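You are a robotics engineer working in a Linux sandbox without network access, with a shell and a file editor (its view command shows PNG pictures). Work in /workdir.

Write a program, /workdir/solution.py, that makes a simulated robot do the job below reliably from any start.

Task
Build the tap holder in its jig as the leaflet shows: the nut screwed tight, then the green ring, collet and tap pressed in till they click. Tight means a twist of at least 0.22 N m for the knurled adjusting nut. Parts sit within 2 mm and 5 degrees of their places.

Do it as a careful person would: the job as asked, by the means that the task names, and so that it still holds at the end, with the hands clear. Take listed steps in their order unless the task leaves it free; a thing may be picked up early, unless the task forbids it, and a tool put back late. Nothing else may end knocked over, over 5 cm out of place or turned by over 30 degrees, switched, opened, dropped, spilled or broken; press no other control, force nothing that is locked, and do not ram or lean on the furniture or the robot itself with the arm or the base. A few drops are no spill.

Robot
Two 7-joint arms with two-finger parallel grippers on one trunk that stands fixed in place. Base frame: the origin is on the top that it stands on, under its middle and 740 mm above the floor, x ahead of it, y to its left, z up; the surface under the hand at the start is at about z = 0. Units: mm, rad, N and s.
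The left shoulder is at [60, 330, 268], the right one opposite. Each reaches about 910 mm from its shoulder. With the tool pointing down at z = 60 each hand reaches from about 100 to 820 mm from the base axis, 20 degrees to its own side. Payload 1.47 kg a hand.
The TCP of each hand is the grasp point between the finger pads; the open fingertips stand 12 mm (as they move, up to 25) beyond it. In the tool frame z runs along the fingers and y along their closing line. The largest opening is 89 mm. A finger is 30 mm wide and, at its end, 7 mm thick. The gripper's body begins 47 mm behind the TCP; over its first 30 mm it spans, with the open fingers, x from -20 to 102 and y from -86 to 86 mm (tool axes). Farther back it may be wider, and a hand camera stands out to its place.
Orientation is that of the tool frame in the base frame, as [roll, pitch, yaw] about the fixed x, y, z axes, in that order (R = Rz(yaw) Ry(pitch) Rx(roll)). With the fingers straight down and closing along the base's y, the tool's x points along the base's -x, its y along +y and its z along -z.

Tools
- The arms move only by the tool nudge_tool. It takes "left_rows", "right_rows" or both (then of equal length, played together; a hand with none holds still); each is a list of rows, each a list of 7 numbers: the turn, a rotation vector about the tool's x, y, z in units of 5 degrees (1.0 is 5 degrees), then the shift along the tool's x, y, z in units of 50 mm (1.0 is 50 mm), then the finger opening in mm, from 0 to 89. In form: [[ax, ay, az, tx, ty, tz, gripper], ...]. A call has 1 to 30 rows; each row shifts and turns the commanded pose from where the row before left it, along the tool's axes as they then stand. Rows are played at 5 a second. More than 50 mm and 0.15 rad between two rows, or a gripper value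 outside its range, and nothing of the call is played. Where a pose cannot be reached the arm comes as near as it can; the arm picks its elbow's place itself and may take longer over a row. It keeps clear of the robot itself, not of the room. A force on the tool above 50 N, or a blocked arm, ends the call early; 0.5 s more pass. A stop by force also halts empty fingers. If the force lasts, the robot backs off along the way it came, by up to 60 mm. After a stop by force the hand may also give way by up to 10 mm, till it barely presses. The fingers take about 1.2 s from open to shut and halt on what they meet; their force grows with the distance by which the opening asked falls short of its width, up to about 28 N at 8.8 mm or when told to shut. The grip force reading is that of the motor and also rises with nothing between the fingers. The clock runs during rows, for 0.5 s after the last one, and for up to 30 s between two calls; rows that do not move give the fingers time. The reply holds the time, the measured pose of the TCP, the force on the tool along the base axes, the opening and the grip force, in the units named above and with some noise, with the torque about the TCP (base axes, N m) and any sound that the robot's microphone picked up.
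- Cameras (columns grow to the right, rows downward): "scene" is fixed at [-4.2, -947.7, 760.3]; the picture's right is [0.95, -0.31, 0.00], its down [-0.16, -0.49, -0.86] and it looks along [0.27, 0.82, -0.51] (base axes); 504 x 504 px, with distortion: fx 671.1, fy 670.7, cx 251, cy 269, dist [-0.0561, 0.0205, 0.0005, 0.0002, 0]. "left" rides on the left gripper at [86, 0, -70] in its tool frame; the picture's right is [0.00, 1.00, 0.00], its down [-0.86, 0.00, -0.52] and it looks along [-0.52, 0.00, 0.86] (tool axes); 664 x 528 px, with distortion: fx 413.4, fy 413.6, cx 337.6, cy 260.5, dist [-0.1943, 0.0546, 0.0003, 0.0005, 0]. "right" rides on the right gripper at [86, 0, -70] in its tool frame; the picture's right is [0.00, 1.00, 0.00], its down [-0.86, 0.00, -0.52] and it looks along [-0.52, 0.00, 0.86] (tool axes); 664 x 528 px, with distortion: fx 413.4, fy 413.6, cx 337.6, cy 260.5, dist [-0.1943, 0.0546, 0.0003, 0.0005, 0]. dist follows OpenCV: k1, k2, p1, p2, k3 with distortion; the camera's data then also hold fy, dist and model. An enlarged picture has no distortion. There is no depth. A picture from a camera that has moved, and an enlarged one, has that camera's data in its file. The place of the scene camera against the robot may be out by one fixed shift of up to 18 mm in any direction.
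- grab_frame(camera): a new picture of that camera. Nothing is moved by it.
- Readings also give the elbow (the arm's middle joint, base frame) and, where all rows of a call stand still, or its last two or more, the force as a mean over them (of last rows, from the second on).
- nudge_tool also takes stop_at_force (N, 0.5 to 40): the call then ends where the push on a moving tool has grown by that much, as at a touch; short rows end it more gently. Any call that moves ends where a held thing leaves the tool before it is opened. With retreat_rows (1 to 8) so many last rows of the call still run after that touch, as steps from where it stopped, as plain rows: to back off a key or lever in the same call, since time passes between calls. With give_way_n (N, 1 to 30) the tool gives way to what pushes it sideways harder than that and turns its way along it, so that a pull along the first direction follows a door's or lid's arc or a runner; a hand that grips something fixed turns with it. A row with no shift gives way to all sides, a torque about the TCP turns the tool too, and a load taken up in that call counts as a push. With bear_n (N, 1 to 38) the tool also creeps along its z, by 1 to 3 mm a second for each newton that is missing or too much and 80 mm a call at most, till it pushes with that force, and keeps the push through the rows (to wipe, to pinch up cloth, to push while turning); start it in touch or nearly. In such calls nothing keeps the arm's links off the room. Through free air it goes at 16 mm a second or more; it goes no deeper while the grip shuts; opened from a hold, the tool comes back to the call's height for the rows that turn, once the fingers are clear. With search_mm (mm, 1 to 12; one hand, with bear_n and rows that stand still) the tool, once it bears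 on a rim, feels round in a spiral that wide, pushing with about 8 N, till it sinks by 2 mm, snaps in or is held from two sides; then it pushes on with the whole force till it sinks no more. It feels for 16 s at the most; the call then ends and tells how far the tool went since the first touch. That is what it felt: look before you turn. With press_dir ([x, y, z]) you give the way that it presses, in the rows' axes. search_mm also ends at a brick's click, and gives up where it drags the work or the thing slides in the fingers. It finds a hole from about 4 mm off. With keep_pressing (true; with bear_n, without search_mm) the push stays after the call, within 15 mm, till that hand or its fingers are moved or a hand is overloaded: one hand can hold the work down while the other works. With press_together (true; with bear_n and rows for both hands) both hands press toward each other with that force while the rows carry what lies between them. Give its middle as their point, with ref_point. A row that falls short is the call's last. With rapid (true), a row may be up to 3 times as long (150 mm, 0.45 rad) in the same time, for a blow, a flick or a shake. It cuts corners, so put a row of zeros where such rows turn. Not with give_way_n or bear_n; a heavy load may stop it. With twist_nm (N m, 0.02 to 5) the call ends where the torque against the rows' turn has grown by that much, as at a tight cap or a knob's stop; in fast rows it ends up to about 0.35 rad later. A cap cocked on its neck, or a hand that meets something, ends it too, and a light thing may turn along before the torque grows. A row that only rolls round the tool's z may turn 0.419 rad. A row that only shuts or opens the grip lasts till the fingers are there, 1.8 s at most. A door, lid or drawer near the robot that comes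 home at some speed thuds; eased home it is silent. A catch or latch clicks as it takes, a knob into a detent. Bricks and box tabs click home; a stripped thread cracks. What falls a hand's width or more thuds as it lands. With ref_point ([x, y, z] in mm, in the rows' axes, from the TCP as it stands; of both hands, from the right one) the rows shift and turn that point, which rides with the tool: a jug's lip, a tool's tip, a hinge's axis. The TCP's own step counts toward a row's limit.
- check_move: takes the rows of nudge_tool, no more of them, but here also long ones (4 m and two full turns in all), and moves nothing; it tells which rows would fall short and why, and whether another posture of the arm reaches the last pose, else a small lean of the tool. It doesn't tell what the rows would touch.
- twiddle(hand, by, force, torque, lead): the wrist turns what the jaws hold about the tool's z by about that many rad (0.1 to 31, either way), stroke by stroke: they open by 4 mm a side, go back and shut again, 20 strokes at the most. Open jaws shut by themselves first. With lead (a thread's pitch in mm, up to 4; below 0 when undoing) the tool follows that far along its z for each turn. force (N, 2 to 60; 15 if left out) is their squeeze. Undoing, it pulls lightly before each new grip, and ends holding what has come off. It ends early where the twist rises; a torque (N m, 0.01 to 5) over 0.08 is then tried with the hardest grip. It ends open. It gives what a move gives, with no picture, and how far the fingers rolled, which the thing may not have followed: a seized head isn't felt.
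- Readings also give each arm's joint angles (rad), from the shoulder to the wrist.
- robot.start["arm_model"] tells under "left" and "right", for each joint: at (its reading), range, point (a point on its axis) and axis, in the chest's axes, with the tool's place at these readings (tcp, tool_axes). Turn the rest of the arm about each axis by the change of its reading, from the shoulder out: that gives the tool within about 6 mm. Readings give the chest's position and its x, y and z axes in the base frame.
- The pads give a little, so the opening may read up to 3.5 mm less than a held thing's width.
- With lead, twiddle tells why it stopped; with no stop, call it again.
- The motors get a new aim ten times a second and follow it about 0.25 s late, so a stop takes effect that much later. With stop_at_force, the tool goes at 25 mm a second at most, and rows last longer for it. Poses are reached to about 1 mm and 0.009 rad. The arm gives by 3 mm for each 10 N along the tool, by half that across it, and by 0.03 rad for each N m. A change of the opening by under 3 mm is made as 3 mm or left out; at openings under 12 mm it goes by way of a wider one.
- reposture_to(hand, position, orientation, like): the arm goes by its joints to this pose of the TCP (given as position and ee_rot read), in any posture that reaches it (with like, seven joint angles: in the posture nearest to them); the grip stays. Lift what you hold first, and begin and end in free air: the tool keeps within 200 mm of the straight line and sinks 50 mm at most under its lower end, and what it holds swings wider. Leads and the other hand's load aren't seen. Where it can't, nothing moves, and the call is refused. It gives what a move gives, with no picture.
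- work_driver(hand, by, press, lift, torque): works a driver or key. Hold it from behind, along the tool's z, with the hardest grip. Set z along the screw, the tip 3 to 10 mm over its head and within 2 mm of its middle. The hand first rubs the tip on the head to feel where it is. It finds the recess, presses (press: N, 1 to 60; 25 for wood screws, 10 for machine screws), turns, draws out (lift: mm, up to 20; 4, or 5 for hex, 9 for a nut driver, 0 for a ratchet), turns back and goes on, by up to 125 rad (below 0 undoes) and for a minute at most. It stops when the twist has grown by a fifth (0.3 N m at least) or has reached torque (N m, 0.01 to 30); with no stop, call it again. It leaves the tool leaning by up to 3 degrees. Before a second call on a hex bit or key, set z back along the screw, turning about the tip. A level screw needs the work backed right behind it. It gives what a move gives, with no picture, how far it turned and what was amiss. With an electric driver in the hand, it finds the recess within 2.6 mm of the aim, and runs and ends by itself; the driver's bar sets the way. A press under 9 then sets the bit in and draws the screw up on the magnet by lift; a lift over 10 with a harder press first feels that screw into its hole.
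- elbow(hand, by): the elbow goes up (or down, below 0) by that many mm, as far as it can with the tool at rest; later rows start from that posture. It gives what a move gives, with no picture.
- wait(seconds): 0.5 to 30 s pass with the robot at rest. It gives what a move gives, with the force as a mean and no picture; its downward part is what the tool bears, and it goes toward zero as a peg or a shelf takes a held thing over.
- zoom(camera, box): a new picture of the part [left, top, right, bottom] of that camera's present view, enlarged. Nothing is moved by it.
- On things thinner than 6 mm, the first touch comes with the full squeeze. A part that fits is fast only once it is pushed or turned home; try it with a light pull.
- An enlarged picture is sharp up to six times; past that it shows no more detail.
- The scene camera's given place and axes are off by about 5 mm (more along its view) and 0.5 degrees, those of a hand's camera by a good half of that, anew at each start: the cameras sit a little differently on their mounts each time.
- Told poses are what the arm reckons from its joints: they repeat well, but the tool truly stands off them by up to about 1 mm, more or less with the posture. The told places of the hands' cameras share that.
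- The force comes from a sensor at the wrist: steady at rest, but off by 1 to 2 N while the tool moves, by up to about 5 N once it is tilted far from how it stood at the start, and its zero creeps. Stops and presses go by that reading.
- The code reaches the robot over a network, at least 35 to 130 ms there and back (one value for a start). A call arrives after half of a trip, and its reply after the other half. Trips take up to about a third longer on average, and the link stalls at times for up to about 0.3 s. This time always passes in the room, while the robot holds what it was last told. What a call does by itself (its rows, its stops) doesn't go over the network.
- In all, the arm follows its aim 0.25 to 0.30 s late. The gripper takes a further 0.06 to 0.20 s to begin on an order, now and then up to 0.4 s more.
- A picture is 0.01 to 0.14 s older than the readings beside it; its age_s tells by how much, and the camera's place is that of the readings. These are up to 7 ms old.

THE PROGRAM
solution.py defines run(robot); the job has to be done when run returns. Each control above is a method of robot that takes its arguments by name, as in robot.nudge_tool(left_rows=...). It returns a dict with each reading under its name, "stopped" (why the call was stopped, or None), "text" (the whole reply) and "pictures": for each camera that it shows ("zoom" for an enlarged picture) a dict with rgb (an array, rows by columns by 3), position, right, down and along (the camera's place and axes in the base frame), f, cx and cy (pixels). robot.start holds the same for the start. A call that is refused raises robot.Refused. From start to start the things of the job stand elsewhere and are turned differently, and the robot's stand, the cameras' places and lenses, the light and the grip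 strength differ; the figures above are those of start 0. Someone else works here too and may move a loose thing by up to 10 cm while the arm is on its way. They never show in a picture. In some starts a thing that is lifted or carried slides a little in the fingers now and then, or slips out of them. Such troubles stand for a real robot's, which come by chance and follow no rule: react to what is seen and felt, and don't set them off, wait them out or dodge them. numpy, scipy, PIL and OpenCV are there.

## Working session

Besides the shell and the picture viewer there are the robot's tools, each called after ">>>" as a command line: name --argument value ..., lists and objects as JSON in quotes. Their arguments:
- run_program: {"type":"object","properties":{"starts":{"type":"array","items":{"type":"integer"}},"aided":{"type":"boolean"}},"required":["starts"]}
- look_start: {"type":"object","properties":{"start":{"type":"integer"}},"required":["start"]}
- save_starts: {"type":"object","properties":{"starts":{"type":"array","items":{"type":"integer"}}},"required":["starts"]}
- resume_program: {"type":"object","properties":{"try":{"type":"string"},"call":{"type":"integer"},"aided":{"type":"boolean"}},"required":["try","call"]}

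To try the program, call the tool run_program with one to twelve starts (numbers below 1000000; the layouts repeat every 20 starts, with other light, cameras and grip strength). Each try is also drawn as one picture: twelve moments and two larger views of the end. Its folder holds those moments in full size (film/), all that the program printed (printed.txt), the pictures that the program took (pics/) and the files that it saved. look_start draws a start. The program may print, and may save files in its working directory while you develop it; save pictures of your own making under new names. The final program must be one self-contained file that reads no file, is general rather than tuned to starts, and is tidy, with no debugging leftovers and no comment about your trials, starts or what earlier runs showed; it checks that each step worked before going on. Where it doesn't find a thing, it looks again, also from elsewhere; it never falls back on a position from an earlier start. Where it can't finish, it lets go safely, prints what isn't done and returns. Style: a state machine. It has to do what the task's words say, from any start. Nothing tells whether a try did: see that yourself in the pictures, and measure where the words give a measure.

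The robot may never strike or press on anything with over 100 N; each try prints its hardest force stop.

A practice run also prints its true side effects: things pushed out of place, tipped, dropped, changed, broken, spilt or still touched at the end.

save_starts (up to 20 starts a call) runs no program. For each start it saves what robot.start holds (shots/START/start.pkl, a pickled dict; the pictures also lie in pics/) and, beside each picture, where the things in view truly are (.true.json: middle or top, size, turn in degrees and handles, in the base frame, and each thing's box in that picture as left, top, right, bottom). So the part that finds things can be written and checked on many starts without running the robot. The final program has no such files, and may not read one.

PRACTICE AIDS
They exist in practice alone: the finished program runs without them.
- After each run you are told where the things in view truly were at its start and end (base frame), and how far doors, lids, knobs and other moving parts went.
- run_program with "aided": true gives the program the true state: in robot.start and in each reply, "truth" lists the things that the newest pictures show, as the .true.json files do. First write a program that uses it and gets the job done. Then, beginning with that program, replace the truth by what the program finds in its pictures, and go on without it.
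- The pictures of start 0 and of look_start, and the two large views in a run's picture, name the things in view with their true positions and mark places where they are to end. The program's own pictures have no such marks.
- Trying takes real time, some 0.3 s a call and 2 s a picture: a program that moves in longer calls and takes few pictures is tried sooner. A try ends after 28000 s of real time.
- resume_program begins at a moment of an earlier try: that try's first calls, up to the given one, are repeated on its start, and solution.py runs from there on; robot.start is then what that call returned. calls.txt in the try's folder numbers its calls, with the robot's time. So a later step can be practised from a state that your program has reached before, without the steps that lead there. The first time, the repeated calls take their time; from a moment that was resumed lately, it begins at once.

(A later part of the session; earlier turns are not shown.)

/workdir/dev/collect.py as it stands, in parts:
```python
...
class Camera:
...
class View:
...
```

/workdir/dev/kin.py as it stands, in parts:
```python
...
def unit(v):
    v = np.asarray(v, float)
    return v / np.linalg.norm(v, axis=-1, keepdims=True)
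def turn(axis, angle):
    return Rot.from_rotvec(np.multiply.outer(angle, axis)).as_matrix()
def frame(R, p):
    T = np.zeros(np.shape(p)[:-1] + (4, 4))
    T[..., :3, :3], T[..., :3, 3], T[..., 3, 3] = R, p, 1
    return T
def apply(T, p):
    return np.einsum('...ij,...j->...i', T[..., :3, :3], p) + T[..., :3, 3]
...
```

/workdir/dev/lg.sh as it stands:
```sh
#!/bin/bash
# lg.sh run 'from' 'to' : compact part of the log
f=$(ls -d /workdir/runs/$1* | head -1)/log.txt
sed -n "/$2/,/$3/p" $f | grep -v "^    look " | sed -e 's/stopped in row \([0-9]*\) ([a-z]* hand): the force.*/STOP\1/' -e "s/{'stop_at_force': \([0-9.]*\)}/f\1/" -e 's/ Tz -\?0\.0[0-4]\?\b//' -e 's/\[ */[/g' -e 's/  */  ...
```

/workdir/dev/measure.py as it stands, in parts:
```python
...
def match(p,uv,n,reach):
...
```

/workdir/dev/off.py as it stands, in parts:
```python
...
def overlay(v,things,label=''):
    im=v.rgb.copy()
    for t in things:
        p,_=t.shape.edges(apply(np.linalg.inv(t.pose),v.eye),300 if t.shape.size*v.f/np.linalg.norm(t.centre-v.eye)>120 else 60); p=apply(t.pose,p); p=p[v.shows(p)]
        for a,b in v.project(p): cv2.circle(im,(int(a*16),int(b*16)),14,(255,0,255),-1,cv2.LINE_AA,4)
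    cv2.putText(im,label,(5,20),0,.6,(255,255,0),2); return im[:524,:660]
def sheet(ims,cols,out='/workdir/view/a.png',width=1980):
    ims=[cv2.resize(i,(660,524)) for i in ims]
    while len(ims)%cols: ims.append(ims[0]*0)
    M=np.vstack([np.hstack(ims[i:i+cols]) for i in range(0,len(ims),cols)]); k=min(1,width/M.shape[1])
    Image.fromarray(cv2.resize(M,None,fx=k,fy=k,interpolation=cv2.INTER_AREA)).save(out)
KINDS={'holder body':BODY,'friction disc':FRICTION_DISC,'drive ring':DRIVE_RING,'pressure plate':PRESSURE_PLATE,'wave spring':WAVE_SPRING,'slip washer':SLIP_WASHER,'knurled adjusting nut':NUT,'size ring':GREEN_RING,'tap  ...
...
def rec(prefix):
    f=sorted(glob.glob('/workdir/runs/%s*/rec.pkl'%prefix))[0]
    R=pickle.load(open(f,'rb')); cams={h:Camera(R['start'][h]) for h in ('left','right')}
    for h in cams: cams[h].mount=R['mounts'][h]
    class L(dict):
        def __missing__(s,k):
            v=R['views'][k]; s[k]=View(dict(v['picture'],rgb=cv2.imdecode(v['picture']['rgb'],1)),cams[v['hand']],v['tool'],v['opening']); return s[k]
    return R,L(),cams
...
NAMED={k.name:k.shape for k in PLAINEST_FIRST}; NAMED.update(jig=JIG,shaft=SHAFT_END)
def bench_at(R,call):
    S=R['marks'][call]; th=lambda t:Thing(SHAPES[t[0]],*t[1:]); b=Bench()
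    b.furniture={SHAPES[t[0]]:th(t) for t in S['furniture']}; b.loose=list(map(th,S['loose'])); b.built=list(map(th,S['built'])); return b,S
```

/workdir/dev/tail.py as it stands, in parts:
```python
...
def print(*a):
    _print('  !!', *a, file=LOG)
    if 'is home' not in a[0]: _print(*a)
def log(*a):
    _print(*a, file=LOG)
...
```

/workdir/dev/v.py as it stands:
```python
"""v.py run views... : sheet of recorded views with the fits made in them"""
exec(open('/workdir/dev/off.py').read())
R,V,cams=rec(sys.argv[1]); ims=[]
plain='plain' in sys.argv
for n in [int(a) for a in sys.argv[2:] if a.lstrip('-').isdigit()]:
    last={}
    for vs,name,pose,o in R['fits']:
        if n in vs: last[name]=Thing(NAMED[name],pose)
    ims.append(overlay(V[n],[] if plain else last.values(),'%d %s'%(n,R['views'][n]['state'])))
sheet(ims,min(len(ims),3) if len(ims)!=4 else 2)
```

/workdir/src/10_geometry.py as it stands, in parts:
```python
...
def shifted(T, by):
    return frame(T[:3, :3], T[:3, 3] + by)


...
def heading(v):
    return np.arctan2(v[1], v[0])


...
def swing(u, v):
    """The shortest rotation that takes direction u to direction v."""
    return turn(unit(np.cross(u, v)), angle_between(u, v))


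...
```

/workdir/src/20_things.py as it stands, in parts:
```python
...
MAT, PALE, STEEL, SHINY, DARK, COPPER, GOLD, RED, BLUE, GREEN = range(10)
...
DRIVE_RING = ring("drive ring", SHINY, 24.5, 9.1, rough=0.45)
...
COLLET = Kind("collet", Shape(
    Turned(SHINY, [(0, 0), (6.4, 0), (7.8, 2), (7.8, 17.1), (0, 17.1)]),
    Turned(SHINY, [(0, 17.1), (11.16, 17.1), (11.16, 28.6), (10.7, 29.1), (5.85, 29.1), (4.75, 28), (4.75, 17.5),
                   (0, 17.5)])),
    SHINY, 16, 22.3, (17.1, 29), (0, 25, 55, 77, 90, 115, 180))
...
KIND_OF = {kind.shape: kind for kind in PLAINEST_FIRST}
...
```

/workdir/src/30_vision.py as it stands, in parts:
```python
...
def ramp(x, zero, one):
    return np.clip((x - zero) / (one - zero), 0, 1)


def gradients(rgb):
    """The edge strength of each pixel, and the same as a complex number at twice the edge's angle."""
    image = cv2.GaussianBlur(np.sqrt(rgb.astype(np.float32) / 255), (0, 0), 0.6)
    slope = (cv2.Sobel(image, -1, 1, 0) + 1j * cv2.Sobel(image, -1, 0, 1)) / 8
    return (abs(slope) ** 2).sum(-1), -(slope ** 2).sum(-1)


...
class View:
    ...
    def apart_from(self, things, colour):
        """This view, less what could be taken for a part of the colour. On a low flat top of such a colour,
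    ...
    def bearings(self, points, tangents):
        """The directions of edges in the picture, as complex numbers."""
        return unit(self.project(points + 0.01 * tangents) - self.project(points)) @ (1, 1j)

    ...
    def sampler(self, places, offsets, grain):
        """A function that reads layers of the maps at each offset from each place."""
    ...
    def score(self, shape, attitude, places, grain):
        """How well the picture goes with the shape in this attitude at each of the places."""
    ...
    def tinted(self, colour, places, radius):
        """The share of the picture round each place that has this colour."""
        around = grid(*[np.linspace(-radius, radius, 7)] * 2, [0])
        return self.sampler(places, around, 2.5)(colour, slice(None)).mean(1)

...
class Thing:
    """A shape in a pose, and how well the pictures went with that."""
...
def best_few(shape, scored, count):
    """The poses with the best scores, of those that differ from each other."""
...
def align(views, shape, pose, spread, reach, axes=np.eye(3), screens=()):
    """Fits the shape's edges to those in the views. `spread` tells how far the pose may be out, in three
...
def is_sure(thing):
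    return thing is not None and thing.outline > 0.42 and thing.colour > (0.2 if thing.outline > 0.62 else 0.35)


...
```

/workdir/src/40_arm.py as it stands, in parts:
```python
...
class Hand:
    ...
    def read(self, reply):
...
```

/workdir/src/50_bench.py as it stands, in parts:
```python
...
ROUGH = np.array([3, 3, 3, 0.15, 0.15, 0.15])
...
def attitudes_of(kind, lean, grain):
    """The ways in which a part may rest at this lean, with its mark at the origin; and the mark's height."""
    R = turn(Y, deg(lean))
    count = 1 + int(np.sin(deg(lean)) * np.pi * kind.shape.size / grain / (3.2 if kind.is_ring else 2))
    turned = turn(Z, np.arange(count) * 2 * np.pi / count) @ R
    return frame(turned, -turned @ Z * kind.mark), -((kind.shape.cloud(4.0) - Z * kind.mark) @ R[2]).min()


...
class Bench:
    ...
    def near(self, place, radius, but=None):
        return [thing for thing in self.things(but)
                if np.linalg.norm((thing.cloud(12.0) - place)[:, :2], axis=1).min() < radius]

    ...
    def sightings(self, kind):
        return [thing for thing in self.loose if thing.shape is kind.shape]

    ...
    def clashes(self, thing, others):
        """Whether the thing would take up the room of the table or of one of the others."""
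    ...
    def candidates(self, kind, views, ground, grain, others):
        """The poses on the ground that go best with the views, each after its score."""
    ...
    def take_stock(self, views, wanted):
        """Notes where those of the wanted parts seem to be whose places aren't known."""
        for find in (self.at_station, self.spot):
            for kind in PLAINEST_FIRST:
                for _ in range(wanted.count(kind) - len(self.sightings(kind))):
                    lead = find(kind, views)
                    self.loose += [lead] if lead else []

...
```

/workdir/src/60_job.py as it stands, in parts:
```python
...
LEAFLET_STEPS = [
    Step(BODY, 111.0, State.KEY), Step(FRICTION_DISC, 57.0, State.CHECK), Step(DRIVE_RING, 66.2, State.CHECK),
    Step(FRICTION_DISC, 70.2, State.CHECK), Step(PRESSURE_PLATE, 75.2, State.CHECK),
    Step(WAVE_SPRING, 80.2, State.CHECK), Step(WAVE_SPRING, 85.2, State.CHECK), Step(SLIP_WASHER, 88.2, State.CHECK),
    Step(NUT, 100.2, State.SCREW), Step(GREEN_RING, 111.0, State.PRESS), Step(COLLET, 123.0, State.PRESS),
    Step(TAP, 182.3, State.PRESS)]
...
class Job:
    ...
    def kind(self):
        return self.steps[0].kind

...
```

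View /workdir/view/a.png

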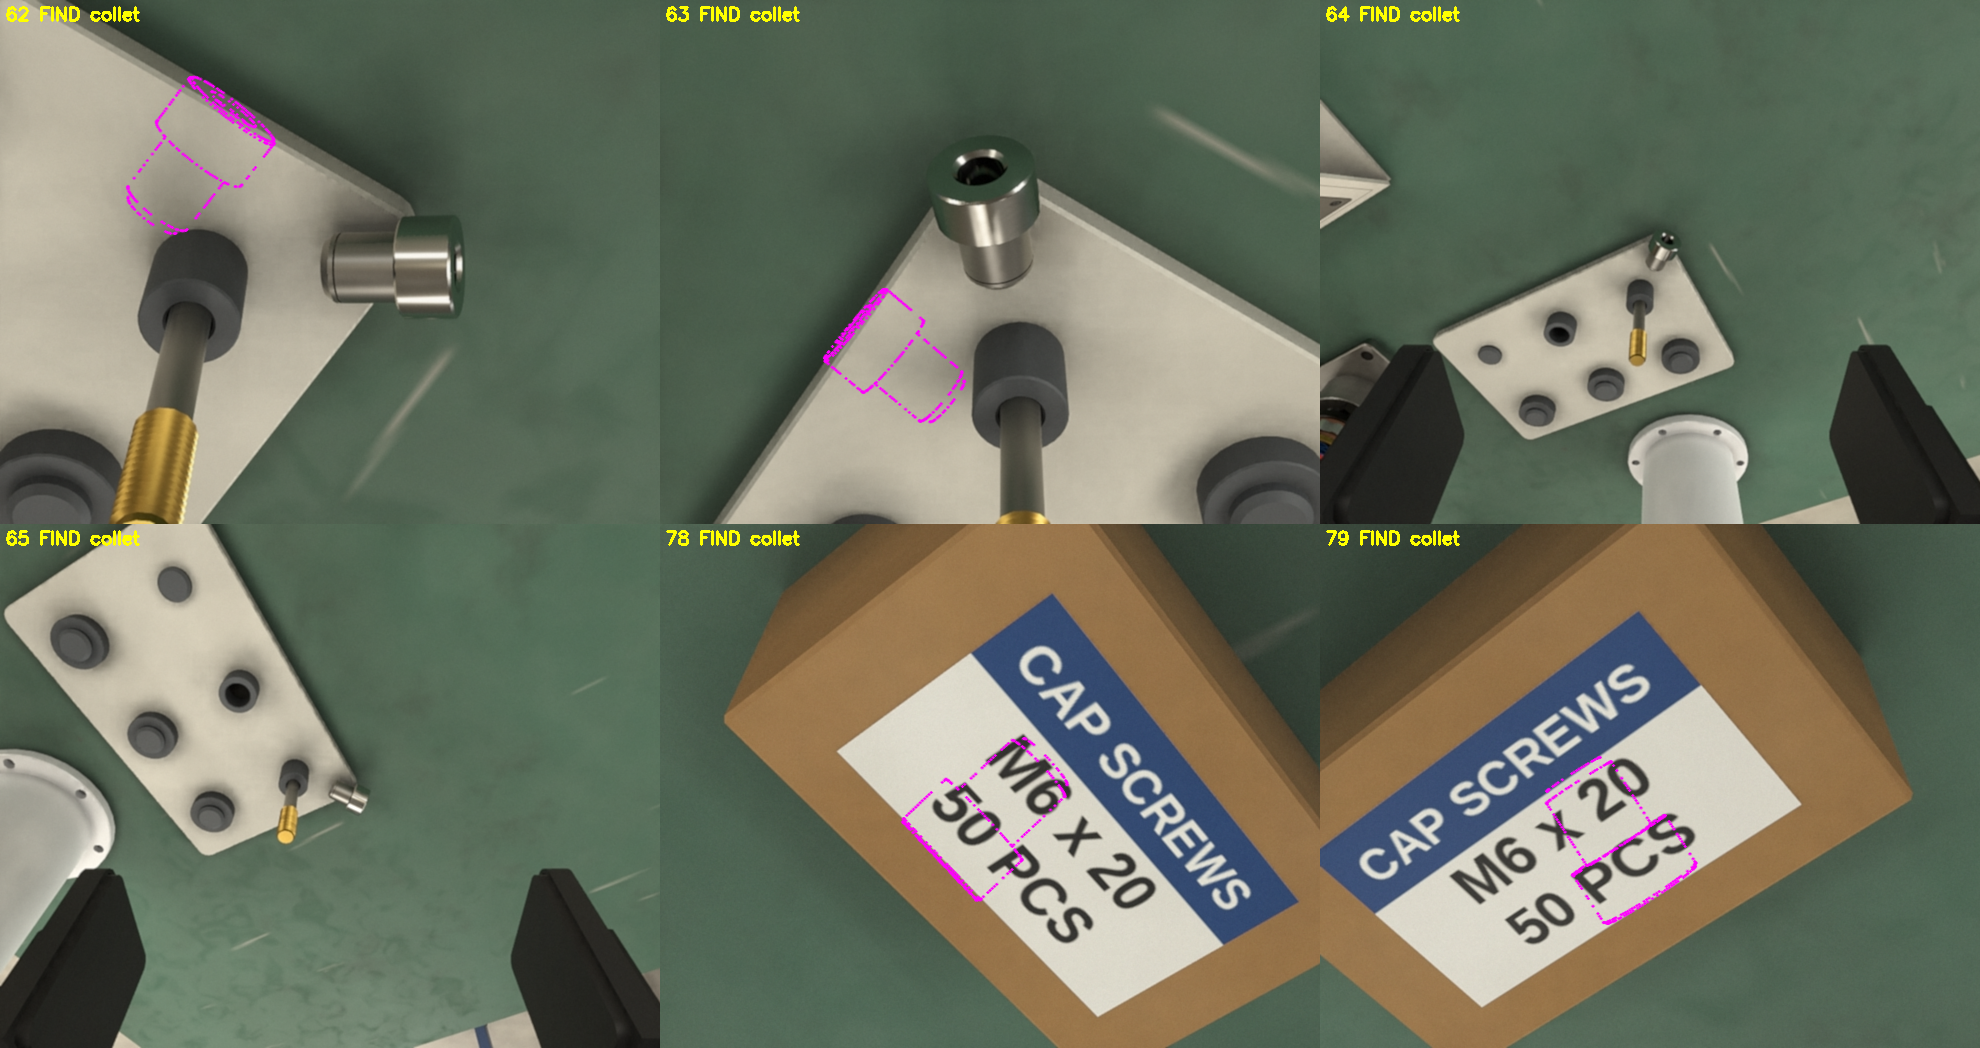

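```bash
cd /workdir; cat runs/02[034]_*/log.txt | python3 -c "
import sys,re,collections
D=collections.defaultdict(list); st=''
for l in sys.stdin:
    if l.startswith('=='): st=l.split()[1]
    m=re.match(r'\s+(make_out|fit) ([a-z ]+) \[.*\((\S+) (\S+)\)',l)
    if m and (m[1]=='make_out' or st=='GRASP'): D[m[2],m[1]].append((float(m[3]),float(m[4])))
for k in sorted(D): v=sorted(D[k]); print(k,len(v),v[:5],'..',v[len(v)//2], 'mincol',min(c for o,c in v))
"
cat > dev/t3.py <<'E'
exec(open('/workdir/dev/off.py').read())
R,V,cams=rec('023_start42'); b,S=bench_at(R,513); lead=b.loose[1]; views=[V[62],V[63]]; kind=COLLET
others=[t for t in b.near(lead.centre,90,lead) if t not in b.loose or is_sure(t)]
ground=b.ground(lead.centre,[37]*2,2.0)
for vs in views,[v.apart_from(others,kind.colour) for v in views]:
    t=time.time(); sc=b.candidates(kind,vs,ground,2.0,others); poses=best_few(kind.shape,sc,12); print(time.time()-t)
    for p in poses:
        s=[a for a,q in sc if q is p][0]; f=align(views,kind.shape,p,ROUGH,3.0); print('%.2f'%s,apply(p,kind.shape.middle),p[:3,2],'->',f.centre,f.axis,'%.2f %.2f'%(f.outline,f.colour))
E
python3 dev/t3.py
```

```text
('adjusting nut', 'fit') 11 [(0.65, 0.64), (0.67, 0.43), (0.71, 0.56), (0.71, 0.61), (0.71, 0.67)] .. (0.71, 0.74) mincol 0.33
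('adjusting nut', 'make_out') 11 [(0.72, 0.72), (0.72, 0.77), (0.72, 0.79), (0.72, 0.79), (0.73, 0.72)] .. (0.74, 0.77) mincol 0.35
('collet', 'fit') 12 [(0.19, 0.24), (0.69, 0.46), (0.79, 0.6), (0.79, 0.62), (0.8, 0.59)] .. (0.82, 0.89) mincol 0.24
('collet', 'make_out') 17 [(0.43, 0.86), (0.69, 0.55), (0.7, 0.45), (0.7, 0.47), (0.71, 0.85)] .. (0.73, 0.53) mincol 0.37
('drive ring', 'fit') 11 [(0.14, 1.0), (0.48, 1.0), (0.54, 1.0), (0.55, 1.0), (0.56, 1.0)] .. (0.59, 1.0) mincol 1.0
('drive ring', 'make_out') 11 [(0.55, 1.0), (0.56, 1.0), (0.57, 1.0), (0.57, 1.0), (0.57, 1.0)] .. (0.58, 1.0) mincol 0.88
('friction disc', 'fit') 20 [(0.79, 0.9), (0.79, 0.91), (0.83, 0.95), (0.83, 0.96), (0.84, 0.95)] .. (0.87, 0.94) mincol 0.88
('friction disc', 'make_out') 20 [(0.77, 0.97), (0.82, 0.92), (0.82, 0.93), (0.82, 0.93), (0.82, 0.98)] .. (0.86, 0.93) mincol 0.9
('green ring', 'fit') 9 [(0.8, 0.98), (0.83, 0.78), (0.83, 0.99), (0.83, 1.0), (0.84, 0.99)] .. (0.84, 0.99) mincol 0.78
('green ring', 'make_out') 9 [(0.77, 0.99), (0.82, 0.98), (0.83, 0.82), (0.83, 0.99), (0.84, 0.99)] .. (0.84, 0.99) mincol 0.82
('holder body', 'fit') 16 [(0.71, 0.74), (0.73, 0.73), (0.73, 0.81), (0.74, 0.68), (0.74, 0.77)] .. (0.77, 0.8) mincol 0.65
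('holder body', 'make_out') 16 [(0.64, 0.67), (0.7, 0.67), (0.72, 0.72), (0.74, 0.65), (0.74, 0.75)] .. (0.77, 0.76) mincol 0.56
('pressure plate', 'fit') 10 [(0.84, 0.91), (0.86, 0.86), (0.86, 0.87), (0.87, 0.89), (0.87, 0.92)] .. (0.87, 0.92) mincol 0.86
('pressure plate', 'make_out') 10 [(0.82, 0.81), (0.82, 0.91), (0.84, 0.91), (0.85, 0.92), (0.86, 0.9)] .. (0.87, 0.91) mincol 0.81
('slip washer', 'fit') 9 [(0.81, 0.93), (0.82, 0.9), (0.83, 0.89), (0.84, 0.95), (0.85, 0.91)] .. (0.85, 0.91) mincol 0.89
('slip washer', 'make_out') 9 [(0.81, 0.92), (0.83, 0.92), (0.83, 0.95), (0.84, 0.9), (0.85, 0.92)] .. (0.85, 0.92) mincol 0.9
('tap', 'fit') 6 [(0.6, 0.56), (0.77, 0.87), (0.8, 0.87), (0.84, 0.89), (0.84, 0.98)] .. (0.84, 0.89) mincol 0.56
('tap', 'make_out') 6 [(0.59, 0.6), (0.71, 0.9), (0.8, 0.81), (0.8, 0.85), (0.83, 0.84)] .. (0.8, 0.85) mincol 0.6
('wave spring', 'fit') 25 [(0.86, 0.95), (0.86, 0.95), (0.86, 0.97), (0.86, 0.97), (0.87, 0.9)] .. (0.88, 0.97) mincol 0.9
('wave spring', 'make_out') 25 [(0.82, 0.91), (0.84, 0.95), (0.86, 0.92), (0.86, 0.92), (0.87, 0.93)] .. (0.89, 0.95) mincol 0.91
0.6107347011566162
0.63 [ 298.13 -385.11   16.05] [ 0.87 -0.27 -0.42] -> [ 297.71 -385.55   15.67] [ 0.9  -0.11 -0.43] 0.24 1.00
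0.62 [ 305.87 -428.87   21.16] [-0.33  0.94  0.  ] -> [ 307.45 -429.83   22.89] [-0.34  0.94  0.07] 0.35 0.79
0.60 [ 303.49 -402.32   13.59] [-0.07 -0.82  0.57] -> [ 302.12 -402.68   12.6 ] [-0.02 -0.84  0.55] 0.19 1.00
0.59 [ 296.56 -407.3    23.59] [-0.81 -0.13  0.57] -> [ 298.3  -408.49   24.65] [-0.85 -0.2   0.49] 0.21 1.00
0.57 [ 302.43 -430.93   13.59] [-0.72 -0.39  0.57] -> [ 303.44 -429.8    13.72] [-0.73 -0.41  0.55] 0.39 0.70
0.56 [ 298.13 -399.11   26.05] [ 0.87 -0.27 -0.42] -> [ 298.18 -399.19   25.93] [ 0.79 -0.35 -0.51] 0.16 0.99
0.55 [ 300.68 -396.06   20.42] [-0.89  0.39  0.22] -> [ 300.91 -397.     23.47] [-0.89  0.33  0.31] 0.14 0.98
0.53 [ 295.29 -408.19   36.05] [ 0.07 -0.9  -0.42] -> [ 294.56 -409.72   34.81] [-0.05 -0.89 -0.45] 0.21 1.00
0.53 [ 300.56 -407.7    13.59] [-0.81  0.13  0.57] -> [ 300.4  -409.34   14.6 ] [-0.85  0.27  0.46] 0.26 0.99
0.52 [ 294.51 -384.58   21.16] [-0.78 -0.63  0.  ] -> [ 295.08 -385.82   21.22] [-0.86 -0.52 -0.03] 0.20 1.00
0.52 [ 285.48 -400.09   48.42] [-0.07 -0.97  0.22] -> [ 283.25 -399.95   46.86] [-0.01 -0.98  0.18] 0.21 1.00
0.50 [ 298.43 -384.93   13.59] [-0.72 -0.39  0.57] -> [ 298.25 -384.67   12.77] [-0.74 -0.47  0.48] 0.20 1.00
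0.179976224899292
0.44 [ 302.43 -430.93   13.59] [-0.72 -0.39  0.57] -> [ 303.44 -429.8    13.72] [-0.73 -0.41  0.55] 0.39 0.70
0.40 [ 300.51 -436.42   21.16] [-0.78  0.63  0.  ] -> [ 299.57 -436.66   18.36] [-0.65  0.76  0.03] 0.36 0.72
0.40 [ 304.72 -424.92   21.16] [-0.92 -0.4   0.  ] -> [ 304.72 -425.67   16.96] [-0.87 -0.5  -0.03] 0.31 0.75
0.39 [ 302.57 -424.93   16.05] [-0.82 -0.39 -0.42] -> [ 303.03 -424.24   15.49] [-0.76 -0.4  -0.52] 0.27 0.80
0.38 [ 288.13 -433.89   26.05] [ 0.87  0.27 -0.42] -> [ 288.59 -435.26   24.72] [ 0.84  0.34 -0.43] 0.29 0.82
0.38 [ 299.1  -432.65   13.59] [0.2  0.79 0.57] -> [ 300.26 -433.83   15.33] [0.2  0.82 0.53] 0.34 0.79
0.37 [ 304.79 -433.69   20.42] [-0.97  0.13  0.22] -> [ 304.26 -434.73   20.81] [-0.94  0.21  0.26] 0.25 0.69
0.37 [ 302.35 -434.39   16.05] [-0.66  0.62 -0.42] -> [ 303.64 -433.95   16.83] [-0.69  0.6  -0.41] 0.35 0.73
0.37 [ 294.77 -429.5    15.89] [0.42 0.   0.91] -> [ 297.11 -430.74   14.83] [0.35 0.12 0.93] 0.31 0.82
0.37 [ 288.26 -431.89   13.59] [0.77 0.27 0.57] -> [ 287.67 -432.9    11.8 ] [0.8  0.23 0.55] 0.29 0.82
0.36 [ 304.35 -424.61   26.05] [-0.66 -0.62 -0.42] -> [ 305.1  -425.24   25.39] [-0.58 -0.61 -0.54] 0.27 0.77
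0.36 [ 302.13 -431.11   26.05] [ 0.87 -0.27 -0.42] -> [ 300.63 -430.98   22.84] [ 0.88 -0.18 -0.43] 0.23 0.78
```

```bash
cd /workdir; cat >> dev/t3.py <<'E'
ax=unit([.64,-.74,.22]); P=frame(swing(Z,ax),np.array([303,-431,20.])-ax*14.5)
f=align(views,kind.shape,P,ROUGH,3.0); f=align(views,kind.shape,f.pose,ROUGH,3.0); print('true',f.centre,f.axis,f.outline,f.colour)
mark=apply(f.pose,Z*16); att=shifted(f.pose,-mark)
for v in views: print(v.score(kind.shape,att,mark[None],2.0), v.tinted(kind.colour,mark[None],8))
d=np.linalg.norm(ground+Z*attitudes_of(kind,77,2.0)[1]-mark,axis=1); print(d.min(),attitudes_of(kind,77,2.0)[1],len(attitudes_of(kind,77,2.0)[0]),mark)
print(b.clashes(f,others))
sheet([overlay(v,[f]) for v in views],2)
E
python3 dev/t3.py | tail -5
```

```text
true [ 300.96 -432.95   20.12] [ 0.6  -0.77  0.21] 0.7798833940356488 0.50830746
[0.5] [0.94]
[0.61] [0.67]
0.7895637608373737 10.749401266138944 23 [ 301.84 -434.06   20.43]
False
```

```bash
cd /workdir; cat dev/t_bench.py; ls runs | wc -l; ls runs/01[67]_*/data.pkl | wc -l; ls runs/*/rec.pkl; du -sh runs; df -h . | tail -1
```

```text
exec(open('/workdir/dev/off.py').read())
N={LEAFLET:'leaflet',JIG:'jig',BOARDS[0].bare:'ring board',BOARDS[1].bare:'fittings board'}
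def bench(f,D):
    B=Bench(); F=pickle.load(open('/workdir/dev/furn%s.pkl'%f[23:25],'rb')); B.furniture.update({k:Thing(k,F[n]) for k,n in N.items()})
    tr=[x for x in D['truth'] if x['name']=='leaflet'][0]; B.furniture[LEAFLET]=Thing(LEAFLET,flat(*tr['centre'][:2],0,deg(tr['yaw'])))
    return B
if __name__=='__main__':
  for f in [FILES[int(i)] for i in sys.argv[1:]]:
    D,V,cams=load(f); tiles=[V['tile_%s%d'%(h,k)] for h in cams for k in (0,1)]
    if not os.path.exists('/workdir/dev/furn%s.pkl'%f[23:25]):
        B=Bench(); B.find_furniture(tiles,tiles); B.furniture[LEAFLET]=B.furniture[TRUNK]; pickle.dump({N[k]:v.pose for k,v in B.furniture.items() if k in N},open('/workdir/dev/furn%s.pkl'%f[23:25],'wb'))
    B=bench(f,D); t=time.time()
    oc=B.candidates
    def cand(kind,*a):
        r=oc(kind,*a); tr=min((x for x in D['truth'] if KINDS.get(x['name']) is kind),key=lambda x:0)
        d=[np.linalg.norm((apply(p,kind.shape.middle)-tr['centre'])[:2]) for s,p in r]
        print('   ',kind.name,'true %.2f false %.2f'%(max([s for (s,p),e in zip(r,d) if e<15]+[0]),max([s for (s,p),e in zip(r,d) if e>30]+[0])),[apply(p,kind.shape.middle).round() for (s,p),e in zip(r,d) if e>30][:1]); return r
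    B.candidates=cand
    B.take_stock(tiles,PLAINEST_FIRST+[WAVE_SPRING,FRICTION_DISC])
    print(f[23:25],'t %.1f'%(time.time()-t),' '.join('%s:%.0f(%.2f,%.2f)'%(KIND_OF[b.shape].name[:3],min(np.linalg.norm(b.centre-x['centre']) for x in D['truth'] if KINDS.get(x['name']) is KIND_OF[b.shape]),b.outline,b.colour) for b in B.loose))
46
0
runs/018_start41/rec.pkl
runs/019_start41/rec.pkl
runs/020_start41/rec.pkl
runs/020_start43/rec.pkl
runs/020_start44/rec.pkl
runs/020_start46/rec.pkl
runs/021_start43/rec.pkl
runs/022_start41/rec.pkl
runs/023_start40/rec.pkl
runs/023_start42/rec.pkl
runs/023_start43/rec.pkl
runs/023_start44/rec.pkl
runs/023_start46/rec.pkl
runs/023_start47/rec.pkl
runs/023_start53/rec.pkl
runs/023_start54/rec.pkl
runs/024_start41/rec.pkl
runs/024_start43/rec.pkl
runs/024_start44/rec.pkl
runs/024_start46/rec.pkl
719M	runs
/dev/vda        252G  2.2G   79G   3% /ls: cannot access 'runs/01[67]_*/data.pkl': No such file or directory
```

```bash
cd /workdir; cat > dev/t_make.py <<'E'
"""t_make.py variant kinds runs: rank of the true pose among the coarse candidates of make_out"""
exec(open('/workdir/dev/off.py').read())
exec(open('/workdir/dev/variants.py').read())
def cases(runs,names):
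    for run in runs:
        R,V,cams=rec(run); seen=set()
        for vs,name,pose,o in R['fits']:
            if name in names and len(vs)==2 and R['views'][vs[0]]['state']=='FIND '+name and tuple(vs) not in seen and (o>.55 or (run,vs[0])==('023_start42',62)):
                seen.add(tuple(vs))
                if o<.55: ax=unit([.6,-.77,.21]); pose=frame(swing(Z,ax),np.array([301,-433,20.1])-ax*14.55)
                call=max(c for c,m in R['marks'].items() if m['state']=='FIND' and LEAFLET_STEPS[-m['steps']].kind.name==name)
                b,S=bench_at(R,call); yield run,b,[V[n] for n in vs],Thing(NAMED[name],pose)
RUNS=[os.path.basename(os.path.dirname(f)) for f in sorted(glob.glob('/workdir/runs/%s*/rec.pkl'%(sys.argv[3] if len(sys.argv)>3 else '0')))]
for run,b,views,true in cases(RUNS,sys.argv[2].split(',')):
    kind=KIND_OF[true.shape]; b.loose=[t for t in b.loose if t.shape is not true.shape]
    others=[t for t in b.near(true.centre,90) if t not in b.loose or is_sure(t)]
    ground=b.ground(true.centre+(.7,.9,0),[30+kind.shape.size/4]*2,2.0); out=[]
    for name in sys.argv[1].split(','):
        variant(name)
        for v in views: v.scaled={}
        sc=b.candidates(kind,views,ground,2.0,others)
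        ok=lambda p: np.linalg.norm(apply(p,kind.shape.middle)-true.centre)<4.5 and (abs if kind.is_ring else float)(p[:3,2]@true.axis)>.96
        poses=best_few(kind.shape,sc,30); rank=[i for i,p in enumerate(poses) if ok(p)]
        out.append('%s r%2d %.2f/%.2f'%(name,rank[0] if rank else -1,max([s for s,p in sc if ok(p)]+[0]),max([s for s,p in sc if np.linalg.norm(apply(p,kind.shape.middle)-true.centre)>12]+[0])))
    print(run[1:3]+run[-2:],kind.name[:4],' | '.join(out))
E
cat > dev/variants.py <<'E'
_colours,_score=Camera.colours,View.score
def colours_busy(self,rgb):
    m=_colours(self,rgb); busy=ramp(cv2.GaussianBlur(gradients(rgb)[0],(0,0),2),2e-4,1.5e-3)
    m[SHINY]=np.maximum(0.4*m[SHINY],busy*(0.7+0.3*m[SHINY])); return m
def colours_pale(self,rgb):
    m=_colours(self,rgb); m[SHINY]*=1-.6*m[PALE]; return m
def colours_half(self,rgb):
    m=_colours(self,rgb); m[SHINY]=np.minimum(m[SHINY],.5); return m
def score_ramp(self, shape, attitude, places, grain):
    place, R = places.mean(0), attitude[:3, :3]
    eye = (self.eye - place - attitude[:3, 3]) @ R - shape.middle
    bearing = heading(eye) if shape.round else round(heading(eye) * 3) / 3
    marks = shape.marks(0 if shape.round else bearing, round(np.arcsin(unit(eye)[2]) * 12) / 12, 1.5 ** round(np.log(np.linalg.norm(eye)) / np.log(1.5)))
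    if shape.round: R = R @ turn(Z, bearing)
    points, tangents, patches, colours = marks
    offsets, count = np.vstack([points, patches]) @ R.T + attitude[:3, 3], len(points)
    doubled = (self.bearings(place + offsets[:count], tangents @ R.T) ** 2).astype(np.complex64)
    read = self.sampler(places, offsets, grain)
    edges = np.maximum(read(-2, slice(count)) * doubled.real + read(-1, slice(count)) * doubled.imag, 0)
    return (edges**2).mean(1) + 0.4 * read(colours, slice(count, None)).mean(1)
def variant(n):
    Camera.colours=colours_busy if 'b' in n else colours_pale if 'p' in n else colours_half if 'h' in n else _colours
    View.score=score_ramp if 'r' in n else _score
E
python3 dev/t_make.py o,b,p,r,br collet
```

```text
2041 coll o r 0 0.52/0.42 | b r 0 0.66/0.54 | p r 0 0.51/0.40 | r r 1 0.48/0.43 | br r 0 0.60/0.50
2041 coll o r 0 0.87/0.55 | b r 0 0.94/0.65 | p r 0 0.80/0.50 | r r 0 0.76/0.52 | br r 0 0.83/0.60
2044 coll o r 2 0.50/0.54 | b r 0 0.60/0.49 | p r 0 0.45/0.42 | r r 5 0.45/0.53 | br r 0 0.57/0.51
2044 coll o r 2 0.49/0.51 | b r 0 0.59/0.47 | p r 0 0.46/0.40 | r r 6 0.45/0.51 | br r 0 0.55/0.48
2044 coll o r 0 0.54/0.53 | b r 0 0.64/0.48 | p r 0 0.51/0.35 | r r 2 0.49/0.54 | br r-1 0.58/0.49
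2044 coll o r 1 0.50/0.51 | b r 0 0.59/0.47 | p r 0 0.46/0.41 | r r 7 0.45/0.50 | br r 0 0.55/0.49
2044 coll o r-1 0.53/0.52 | b r 0 0.62/0.47 | p r-1 0.48/0.35 | r r 2 0.50/0.54 | br r 0 0.58/0.50
2342 coll o r-1 0.00/0.61 | b r 0 0.69/0.57 | p r-1 0.00/0.49 | r r-1 0.00/0.66 | br r 1 0.60/0.57
2343 coll o r14 0.61/0.69 | b r 0 0.64/0.63 | p r14 0.51/0.63 | r r14 0.60/0.67 | br r 2 0.62/0.63
2343 coll o r 0 0.86/0.56 | b r 0 0.92/0.60 | p r 0 0.85/0.54 | r r 0 0.75/0.50 | br r 0 0.81/0.55
2344 coll o r 1 0.50/0.51 | b r 0 0.60/0.49 | p r 0 0.47/0.43 | r r 6 0.45/0.51 | br r 0 0.55/0.48
2346 coll o r 1 0.52/0.50 | b r 0 0.65/0.52 | p r 0 0.49/0.40 | r r 6 0.47/0.50 | br r 1 0.58/0.47
2353 coll o r 0 0.51/0.40 | b r 0 0.67/0.47 | p r 0 0.49/0.35 | r r 4 0.42/0.40 | br r 0 0.57/0.47
2353 coll o r 0 0.83/0.52 | b r 0 0.90/0.60 | p r 0 0.81/0.50 | r r 0 0.70/0.46 | br r 0 0.77/0.51
2354 coll o r13 0.54/0.61 | b r 0 0.67/0.51 | p r 0 0.51/0.49 | r r-1 0.45/0.59 | br r 2 0.58/0.53
2354 coll o r 0 0.83/0.52 | b r 0 0.89/0.58 | p r 0 0.76/0.47 | r r 0 0.72/0.50 | br r 1 0.78/0.56Traceback (most recent call last):
  File "/workdir/dev/t_make.py", line 14, in <module>
    for run,b,views,true in cases(RUNS,sys.argv[2].split(',')):
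                            ~~~~~^^^^^^^^^^^^^^^^^^^^^^^^^^^^^
  File "/workdir/dev/t_make.py", line 11, in cases
    call=max(c for c,m in R['marks'].items() if m['state']=='FIND' and LEAFLET_STEPS[-m['steps']].kind.name==name)
ValueError: max() iterable argument is empty
```

```bash
cd /workdir; sed -i "s/call=max(c for c,m in R\['marks'\].items() if m\['state'\]=='FIND' and LEAFLET_STEPS\[-m\['steps'\]\].kind.name==name)/call=max([c for c,m in R['marks'].items() if m['state']=='FIND' and LEAFLET_STEPS[-m['steps']].kind.name==name] or [max(R['marks'])])/" dev/t_make.py
cat > dev/t_spot.py <<'E'
"""t_spot.py variants runs: stock-taking on the recorded overhead views"""
exec(open('/workdir/dev/off.py').read())
exec(open('/workdir/dev/variants.py').read())
for f in sorted(glob.glob('/workdir/runs/%s*/rec.pkl'%sys.argv[2])):
    run=os.path.basename(os.path.dirname(f)); R,V,cams=rec(run)
    marks=[c for c,m in R['marks'].items() if m['state'] in('FIND','TAKE_STOCK') and m['steps']==12]
    if not marks: continue
    n=[i for i,v in enumerate(R['views']) if v['state'].startswith('SURVEY') and v['tool'][2,2]>-.9][:4]; views=[V[i] for i in n]
    truth={}
    for T in [R['model']['truth']]+[R['views'][i]['truth'] for i in n]:
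        for t in T or []:
            if t['name'] in KINDS: truth[t['name'],tuple(np.round(t['centre'],-1))]=t
    for name in sys.argv[1].split(','):
        variant(name)
        for v in views: v.scaled={}
        B,S=bench_at(R,marks[0]); B.loose=[]; t=time.time(); oc=B.candidates; notes=[]
        def cand(kind,*a):
            r=oc(kind,*a); tr=[x for x in truth.values() if KINDS[x['name']] is kind]
            d=[min([np.linalg.norm((apply(p,kind.shape.middle)-x['centre'])[:2]) for x in tr]+[99]) for s,p in r]
            notes.append('%s %.2f/%.2f%s'%(kind.name[:4],max([s for (s,p),e in zip(r,d) if e<15]+[0]),max([s for (s,p),e in zip(r,d) if e>30]+[0]),[apply(p,kind.shape.middle)[:2].round().tolist() for (s,p),e in zip(r,d) if e>30][:1] if kind.colour==SHINY else '')); return r
        B.candidates=cand
        B.take_stock(views,[s.kind for s in LEAFLET_STEPS])
        err=[(KIND_OF[b.shape].name[:4],min([np.linalg.norm(b.centre-x['centre']) for x in truth.values() if KINDS[x['name']] is KIND_OF[b.shape]]+[999]),b.outline) for b in B.loose]
        print(run[1:3]+run[-2:],name,'t %.0f n%d'%(time.time()-t,len(err)),' '.join(notes),'|',' '.join('%s:%.0f(%.2f)'%e for e in err if e[1]>3))
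E
(python3 dev/t_spot.py o,b 023 > /tmp/a.txt 2>&1 &) ; python3 dev/t_make.py o,b "drive ring,tap,holder body" 023; sleep 100; cat /tmp/a.txt
```

```text
2340 hold o r 0 0.73/0.46 | b r 0 0.78/0.46
2342 hold o r 0 0.85/0.39 | b r 0 0.87/0.40
2342 driv o r-1 0.00/0.90 | b r-1 0.00/0.87
2342 driv o r 0 0.90/0.66 | b r 0 0.83/0.57
2343 hold o r 0 0.88/0.41 | b r 0 0.90/0.39
2343 driv o r 0 0.90/0.68 | b r 0 0.87/0.68
2343 tap o r 0 0.66/0.48 | b r 0 0.65/0.48
2344 hold o r 0 0.88/0.39 | b r 0 0.88/0.37
2344 driv o r 0 0.90/0.75 | b r 0 0.87/0.71
2346 hold o r 0 0.91/0.44 | b r 0 0.90/0.41
2346 driv o r 0 0.92/0.79 | b r 0 0.89/0.80
2347 hold o r 0 0.70/0.37 | b r 0 0.74/0.37
2353 hold o r 0 0.84/0.39 | b r 0 0.85/0.39
2353 driv o r 0 0.93/0.66 | b r 0 0.90/0.58
2353 tap o r 0 0.69/0.53 | b r 0 0.67/0.55
2354 hold o r 0 0.86/0.38 | b r 0 0.88/0.41
2354 driv o r 0 0.92/0.78 | b r 0 0.88/0.78
2354 tap o r 0 0.69/0.59 | b r 0 0.68/0.61
2354 tap o r 0 0.88/0.68 | b r 0 0.91/0.70
```

```bash
cd /workdir; sleep 120; cat /tmp/a.txt
```

```text
2340 o t 13 n12 hold 0.56/0.56 gree 1.11/0.00 coll 0.63/0.25[[330.0, 181.0]] | coll:8(0.00)
2340 b t 11 n12 hold 0.56/0.50 gree 1.11/0.00 coll 0.57/0.33[[190.0, -334.0]] | coll:8(0.00)
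2342 o t 10 n12 hold 0.87/0.54 gree 1.17/0.00 coll 0.57/0.59[[609.0, 433.0]] | coll:13(0.00)
2342 b t 11 n12 hold 0.89/0.49 gree 1.17/0.00 coll 0.57/0.60[[611.0, 428.0]] | coll:321(0.00)
2343 o t 10 n12 hold 0.85/0.52 gree 1.15/0.00 coll 0.55/0.25[[272.0, -262.0]] | coll:5(0.00)
2343 b t 11 n12 hold 0.85/0.49 gree 1.15/0.00 coll 0.55/0.56[[228.0, 48.0]] | coll:123(0.00)
2344 o t 11 n12 hold 0.93/0.58 gree 1.17/0.00 coll 0.51/0.29[[600.0, 259.0]] | 
2344 b t 11 n12 hold 0.93/0.52 gree 1.17/0.00 coll 0.58/0.68[[485.0, -240.0]] | coll:252(0.00)
2346 o t 13 n12 hold 0.99/0.55 gree 1.17/0.00 coll 0.50/0.22[[304.0, 200.0]] | coll:10(0.00)
2346 b t 14 n12 hold 1.01/0.49 gree 1.17/0.00 coll 0.58/0.62[[448.0, -195.0]] | coll:238(0.00)
2347 o t 14 n12 hold 0.63/0.54 gree 1.08/0.00 coll 0.56/0.27[[286.0, 248.0]] | coll:9(0.00)
2347 b t 14 n12 hold 0.66/0.49 gree 1.08/0.00 coll 0.58/0.40[[299.0, 218.0]] | coll:10(0.00)
2353 o t 13 n12 hold 0.86/0.55 gree 1.04/0.00 coll 0.54/0.30[[588.0, -251.0]] | coll:9(0.00)
2353 b t 13 n12 hold 0.90/0.51 gree 1.04/0.00 coll 0.61/0.49[[399.0, -55.0]] | 
2354 o t 12 n12 hold 0.83/0.54 gree 1.03/0.00 coll 0.57/0.25[[600.0, 229.0]] | coll:10(0.00)
2354 b t 14 n12 hold 0.86/0.50 gree 1.03/0.00 coll 0.64/0.37[[312.0, -374.0]] | coll:7(0.00)
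```

```bash
cd /workdir; sed -n '/== FIND drive/,/== INSERT drive/p' runs/023_start42/log.txt | grep -E "==|look|fit|make_out|spot|!!|grasp|STOP|stopped" | cut -c1-150 | head -30; N=60 dev/lg.sh 023_start44 '== KEY' 'dogs'
```

```text
== FIND drive ring call 161 clock 261 tries 1 real 401 cpu 48
    look 26 left
    look 27 left
      fit drive ring [252.6  98.9  21.8] ax[-0.86 -0.18  0.49] (0.62 0.88) moved [-0.17 -1.05 -0.65]
    make_out drive ring [252.6  98.9  21.8] ax[-0.86 -0.18  0.49] (0.62 0.88) t1.3
== GRASP drive ring call 172 clock 272 tries 1 real 413 cpu 49
    grasp [234.7  95.2  40.4] r[  0.  -22.   11.6] lean 39 hold [-12.9   0.   27.7] open 65 t1.9
    look 28 left
      fit drive ring [253.2  98.7  22. ] ax[-0.86 -0.18  0.49] (0.14 1.00) moved [ 0.6  -0.24  0.22]
  !! the drive ring seems to have moved
== FIND drive ring call 179 clock 284 tries 2 real 424 cpu 51
    look 29 left
    look 30 left
      fit drive ring [268.7 143.8  24.5] ax[0.03 0.03 1.  ] (0.57 1.00) moved [-0.08  0.03 -0.12]
    make_out drive ring [268.7 143.8  24.5] ax[0.03 0.03 1.  ] (0.57 1.00) t1.2
== GRASP drive ring call 190 clock 295 tries 2 real 435 cpu 53
    grasp [268.7 143.8  40.7] r[ 0.  0. 90.] lean 0 hold [ 0.   0.  20.7] open 65 t0.1
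    look 31 left
      fit drive ring [268.9 143.9  24.5] ax[0.02 0.02 1.  ] (0.48 1.00) moved [ 0.25  0.03 -0.02]
== INSERT drive ring call 202 clock 310 tries 2 real 449 cpu 53
== KEY holder body call 95 clock 164 tries 2 real 252 cpu 42
 #96 l n1 [353.9 -3.5 119.1] r[0.1 -12. 140. ] w22.7 F [-0.5 -0.2 -2.8] 
 #97 l n10 [355.5 1.3 119.4] r[-0.1 -12.1 -159.9] w22.7 F [0.1 0. -2.8] 
 #98 l n10 [355.6 1.6 107.6] r[-0.1 -12. -160. ] w22.7 F [0.2 0. -2.3] f4.0 STOP10
 #99 l n2 [355.5 1.5 107.6] r[-0.1 -12.1 -160. ] w22.7 F [0.2 -0.1 -2.3] f4.0 STOP2
 #100 l n1 [356. 2.3 108.6] r[-0.1 -12.1 -160. ] w22.7 F [-0.2 0. -2.7] 
 #101 l n30 [355.9 0.1 108.3] r[-0.3 -11.9 -176.2] w22.7 F [-0.3 0.1 -2.1] {'twist_nm': 0.12} stopped in row 12 (left hand): the torque grew by the amount 
 #102 l n9 [355.1 1.6 108.5] r[-0.4 -11.8 -162.1] w22.7 F [-0.2 0.2 -2.7] {'twist_nm': 0.12} 
 #103 l n2 [355.7 2.2 119.5] r[-0.4 -11.8 -162.1] w22.7 F [-0.3 -0.5 -2.7] 
 #104 l n11 [353.7 -4.2 120. ] r[-0.2 -11.9 130.4] w22.7 F [-0.4 -1.3 0.2] Tz 0.23 
 #105 l n10 [353.7 -4.2 120. ] r[-0.2 -11.9 130.3] w22.7 F [0.4 -1.1 -1.9] Tz 0.22 f4.0 STOP3
 #106 l n1 [353.7 -4.2 120. ] r[-0.2 -11.9 130.3] w22.7 F [-0.3 0. 0.1] Tz 0.22 
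 #107 l n1 [353.7 -4.3 120. ] r[-0.2 -11.9 132.5] w22.7 F [-0.3 -0.7 0.1] 
 #108 l n10 [353.6 -4. 120. ] r[-0.2 -12. 132.5] w22.7 F [-0.1 -0.1 -1.9] f4.0 STOP3
 #109 l n1 [353.6 -4.1 120. ] r[-0.2 -11.9 132.5] w22.7 F [-0.4 -0.2 -0.3] 
 #110 l n1 [353.6 -4.4 120. ] r[-0.1 -11.9 128.1] w22.7 F [-0.7 -0.3 0.2] Tz 0.17 
 #111 l n10 [353.3 -4.2 120. ] r[-0.1 -11.9 128. ] w22.7 F [-0.3 0. -2.1] f4.0 STOP3
 #112 l n1 [353.3 -4.3 120. ] r[-0.1 -11.9 127.8] w22.7 F [-0.8 0.4 -0.2] Tz 0.17 
 #113 l n2 [354.2 -4. 120. ] r[-0.1 -11.9 135.1] w22.7 F [0.2 0.3 0.6] 
 #114 l n10 [353.8 -3.9 120. ] r[-0.1 -11.9 135. ] w22.7 F [0.1 -0.1 -1.5] f4.0 STOP3
 #115 l n1 [353.9 -3.9 120. ] r[-0.1 -11.9 135. ] w22.7 F [-0.2 0. 0. ] 
 #116 l n2 [353.3 -4.5 119.9] r[0. -11.8 125.5] w22.7 F [-0.3 -0.5 0.1] Tz 0.12 
 #117 l n10 [353.2 -4.4 119.9] r[0. -11.8 125.4] w22.7 F [0.6 -0.7 -2.1] Tz 0.05 f4.0 STOP3
 !! the body's dogs didn't find the slots
== KEY holder body call 127 clock 209 tries 2 real 318 cpu 45
 #128 l n1 [352.3 -4.3 121.2] r[-0.1 -12.3 124.9] w22.7 F [0. -0.3 -2.4] 
 #129 l n30 [352.6 -4.6 121.2] r[-0.1 -12.3 124.2] w22.7 F [0.2 -0.3 -2.5] {'twist_nm': 0.12} stopped in row 3 (left hand): the torque grew by the amount 
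 #130 l n9 [354.1 -3.3 121.3] r[-0.1 -12.1 138.2] w22.7 F [0. -0.2 -2.4] {'twist_nm': 0.12} 
 #131 l n2 [354. -3.8 132.1] r[-0.1 -12.1 138.2] w22.7 F [-0.4 -0.1 -2.6] 
 #132 l n11 [348.1 -3.9 132.2] r[-0. -12.4 70.6] w22.7 F [0.1 -0.5 -2.7] 
 #133 l n10 [348.1 -4.6 120.2] r[-0. -12.3 70.7] w22.7 F [0. -1. -2.1] f4.0 STOP10
 #134 l n2 [348.1 -4.8 120.2] r[-0. -12.3 70.7] w22.7 F [0.1 -0.7 -2. ] f4.0 STOP2
 #135 l n1 [348.1 -4.4 121.1] r[-0. -12.3 70.7] w22.7 F [0. -0.5 -2.9] 
 #136 l n30 [347.9 -4. 121.2] r[-0. -12.3 68.9] w22.7 F [0. -0.1 -2.4] {'twist_nm': 0.12} stopped in row 3 (left hand): the torque grew by the amount 
 #137 l n9 [348. -4.1 121.3] r[0. -12.2 70.5] w22.7 F [-0.3 -0.7 -2.6] {'twist_nm': 0.12} stopped in row 3 (left hand): the torque grew by the amount 
 #138 l n2 [348. -4.4 119.9] r[0. -12.2 70.4] w22.7 F [-0.3 -1. -2.4] f4.0 STOP2
 #139 l n2 [347.9 -4.7 119.8] r[0. -12.2 70.5] w22.7 F [-0.3 -0.9 -2.4] f4.0 STOP2
 #140 l n1 [347.9 -4.6 119.8] r[0. -12.2 70.5] w37.8 F [-0.4 -0.5 0.1] 
 #141 l n4 [345.4 -11.3 165.4] r[0. -12.2 70.5] w37.8 F [-0.3 -0.3 0.5] 
== CHECK holder body call 141 clock 230 tries 2 real 345 cpu 45
 #142 l n3 [349.8 1.4 150.2] r[0.1 0. 70.3] w37.8 F [-0.2 -0.1 0.7] 
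 #143 l n1 [349.8 1.5 150.1] r[0.1 0. 70.4] w0.0 F [-0.3 -0.2 0.6] 
 #144 l n3 [350. 1.2 140. ] r[0.1 0. 70.4] w0.0 F [0.1 -0.2 0.7] f4.0 
 #145 l n10 [349.9 0.4 135. ] r[0.1 0. 70.4] w0.0 F [-0.1 -0.6 1. ] f4.0 STOP9
 #146 l n5 [349.9 0.5 135. ] r[0.1 0. 70.4] w0.0 F [-0.3 -0.6 1. ] f4.0 STOP4
 #147 l n2 [349.5 1.3 156. ] r[0. 0. 70.4] w0.0 F [-0.4 -0.2 0. ] 
 !! the holder body is home (-0.6 mm)
== FIND friction disc call 147 clock 238 tries 1 real 352 cpu 45
 #148 l n1 [349.9 0.8 156.5] r[0. 0. 70.3] w88.3 F [-0.3 -0.3 0.3] 
 #149 l n2 [349.6 1.3 200.5] r[-0. 0. 70.4] w88.3 F [-0.2 -0.3 0.3] 
 #150 l repos n0 [328.5 221.5 200.6] r[0. -0.2 60. ] w88.3 F [-0.1 -0.7 0.4] 
 #152 l n2 [328.3 221.8 156.8] r[-0. 0.1 60. ] w88.3 F [-0.2 -0.1 0.5] 
 #154 l n2 [328.2 221.7 199.8] r[-0.2 0. 60. ] w88.3 F [0.1 -0.4 0.3] 
 #155 l repos n0 [385.9 254.2 200.2] r[-0. -0.2 180. ] w88.3 F [-0.4 -0.4 0.3] 
 #157 l n2 [385.2 254.1 157.9] r[-0. -0.2 179.9] w88.3 F [-0.3 -0.5 0.1] 
 fit friction disc [347.2 254.6 22.2] ax[-0. 0.01 1. ] (0.88 0.92) moved [-0. 0.01 0. ]
 make_out friction disc [347.2 254.6 22.2] ax[-0. 0.01 1. ] (0.88 0.92) t0.9
== GRASP friction disc call 158 clock 250 tries 1 real 363 cpu 46
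 grasp [347.2 254.6 41.1] r[0. 0. -140.] lean 0 hold [0. 0. 20.8] open 60 t2.1
 #159 l n2 [385. 254.5 200.2] r[-0. -0.1 179.9] w88.3 F [-0.1 -0.5 0.2] 
```

```bash
cd /workdir; python3 dev/v.py 023_start42 26 27 28; python3 - <<'E'
exec(open('/workdir/dev/off.py').read())
R,V,cams=rec('023_start42'); b,S=bench_at(R,161); print([(t.centre,t.outline) for t in b.sightings(DRIVE_RING)])
for i in (0,1,2,3,26,27,28,29): print(i,[(t['centre'],t['tilt']) for t in R['views'][i]['truth'] or [] if 'drive' in t['name']])
E
```

```text
[(array([268. , 144.4,  23.5]), np.float64(0.42044342248127586))]
0 [([269.0, 144.0, 25.0], 0)]
1 [([269.0, 144.0, 25.0], 0)]
2 [([269.0, 144.0, 25.0], 0)]
3 [([269.0, 144.0, 25.0], 0)]
26 [([269.0, 144.0, 25.0], 0)]
27 [([269.0, 144.0, 25.0], 0)]
28 [([269.0, 144.0, 25.0], 0)]
29 [([269.0, 144.0, 25.0], 0)]
```

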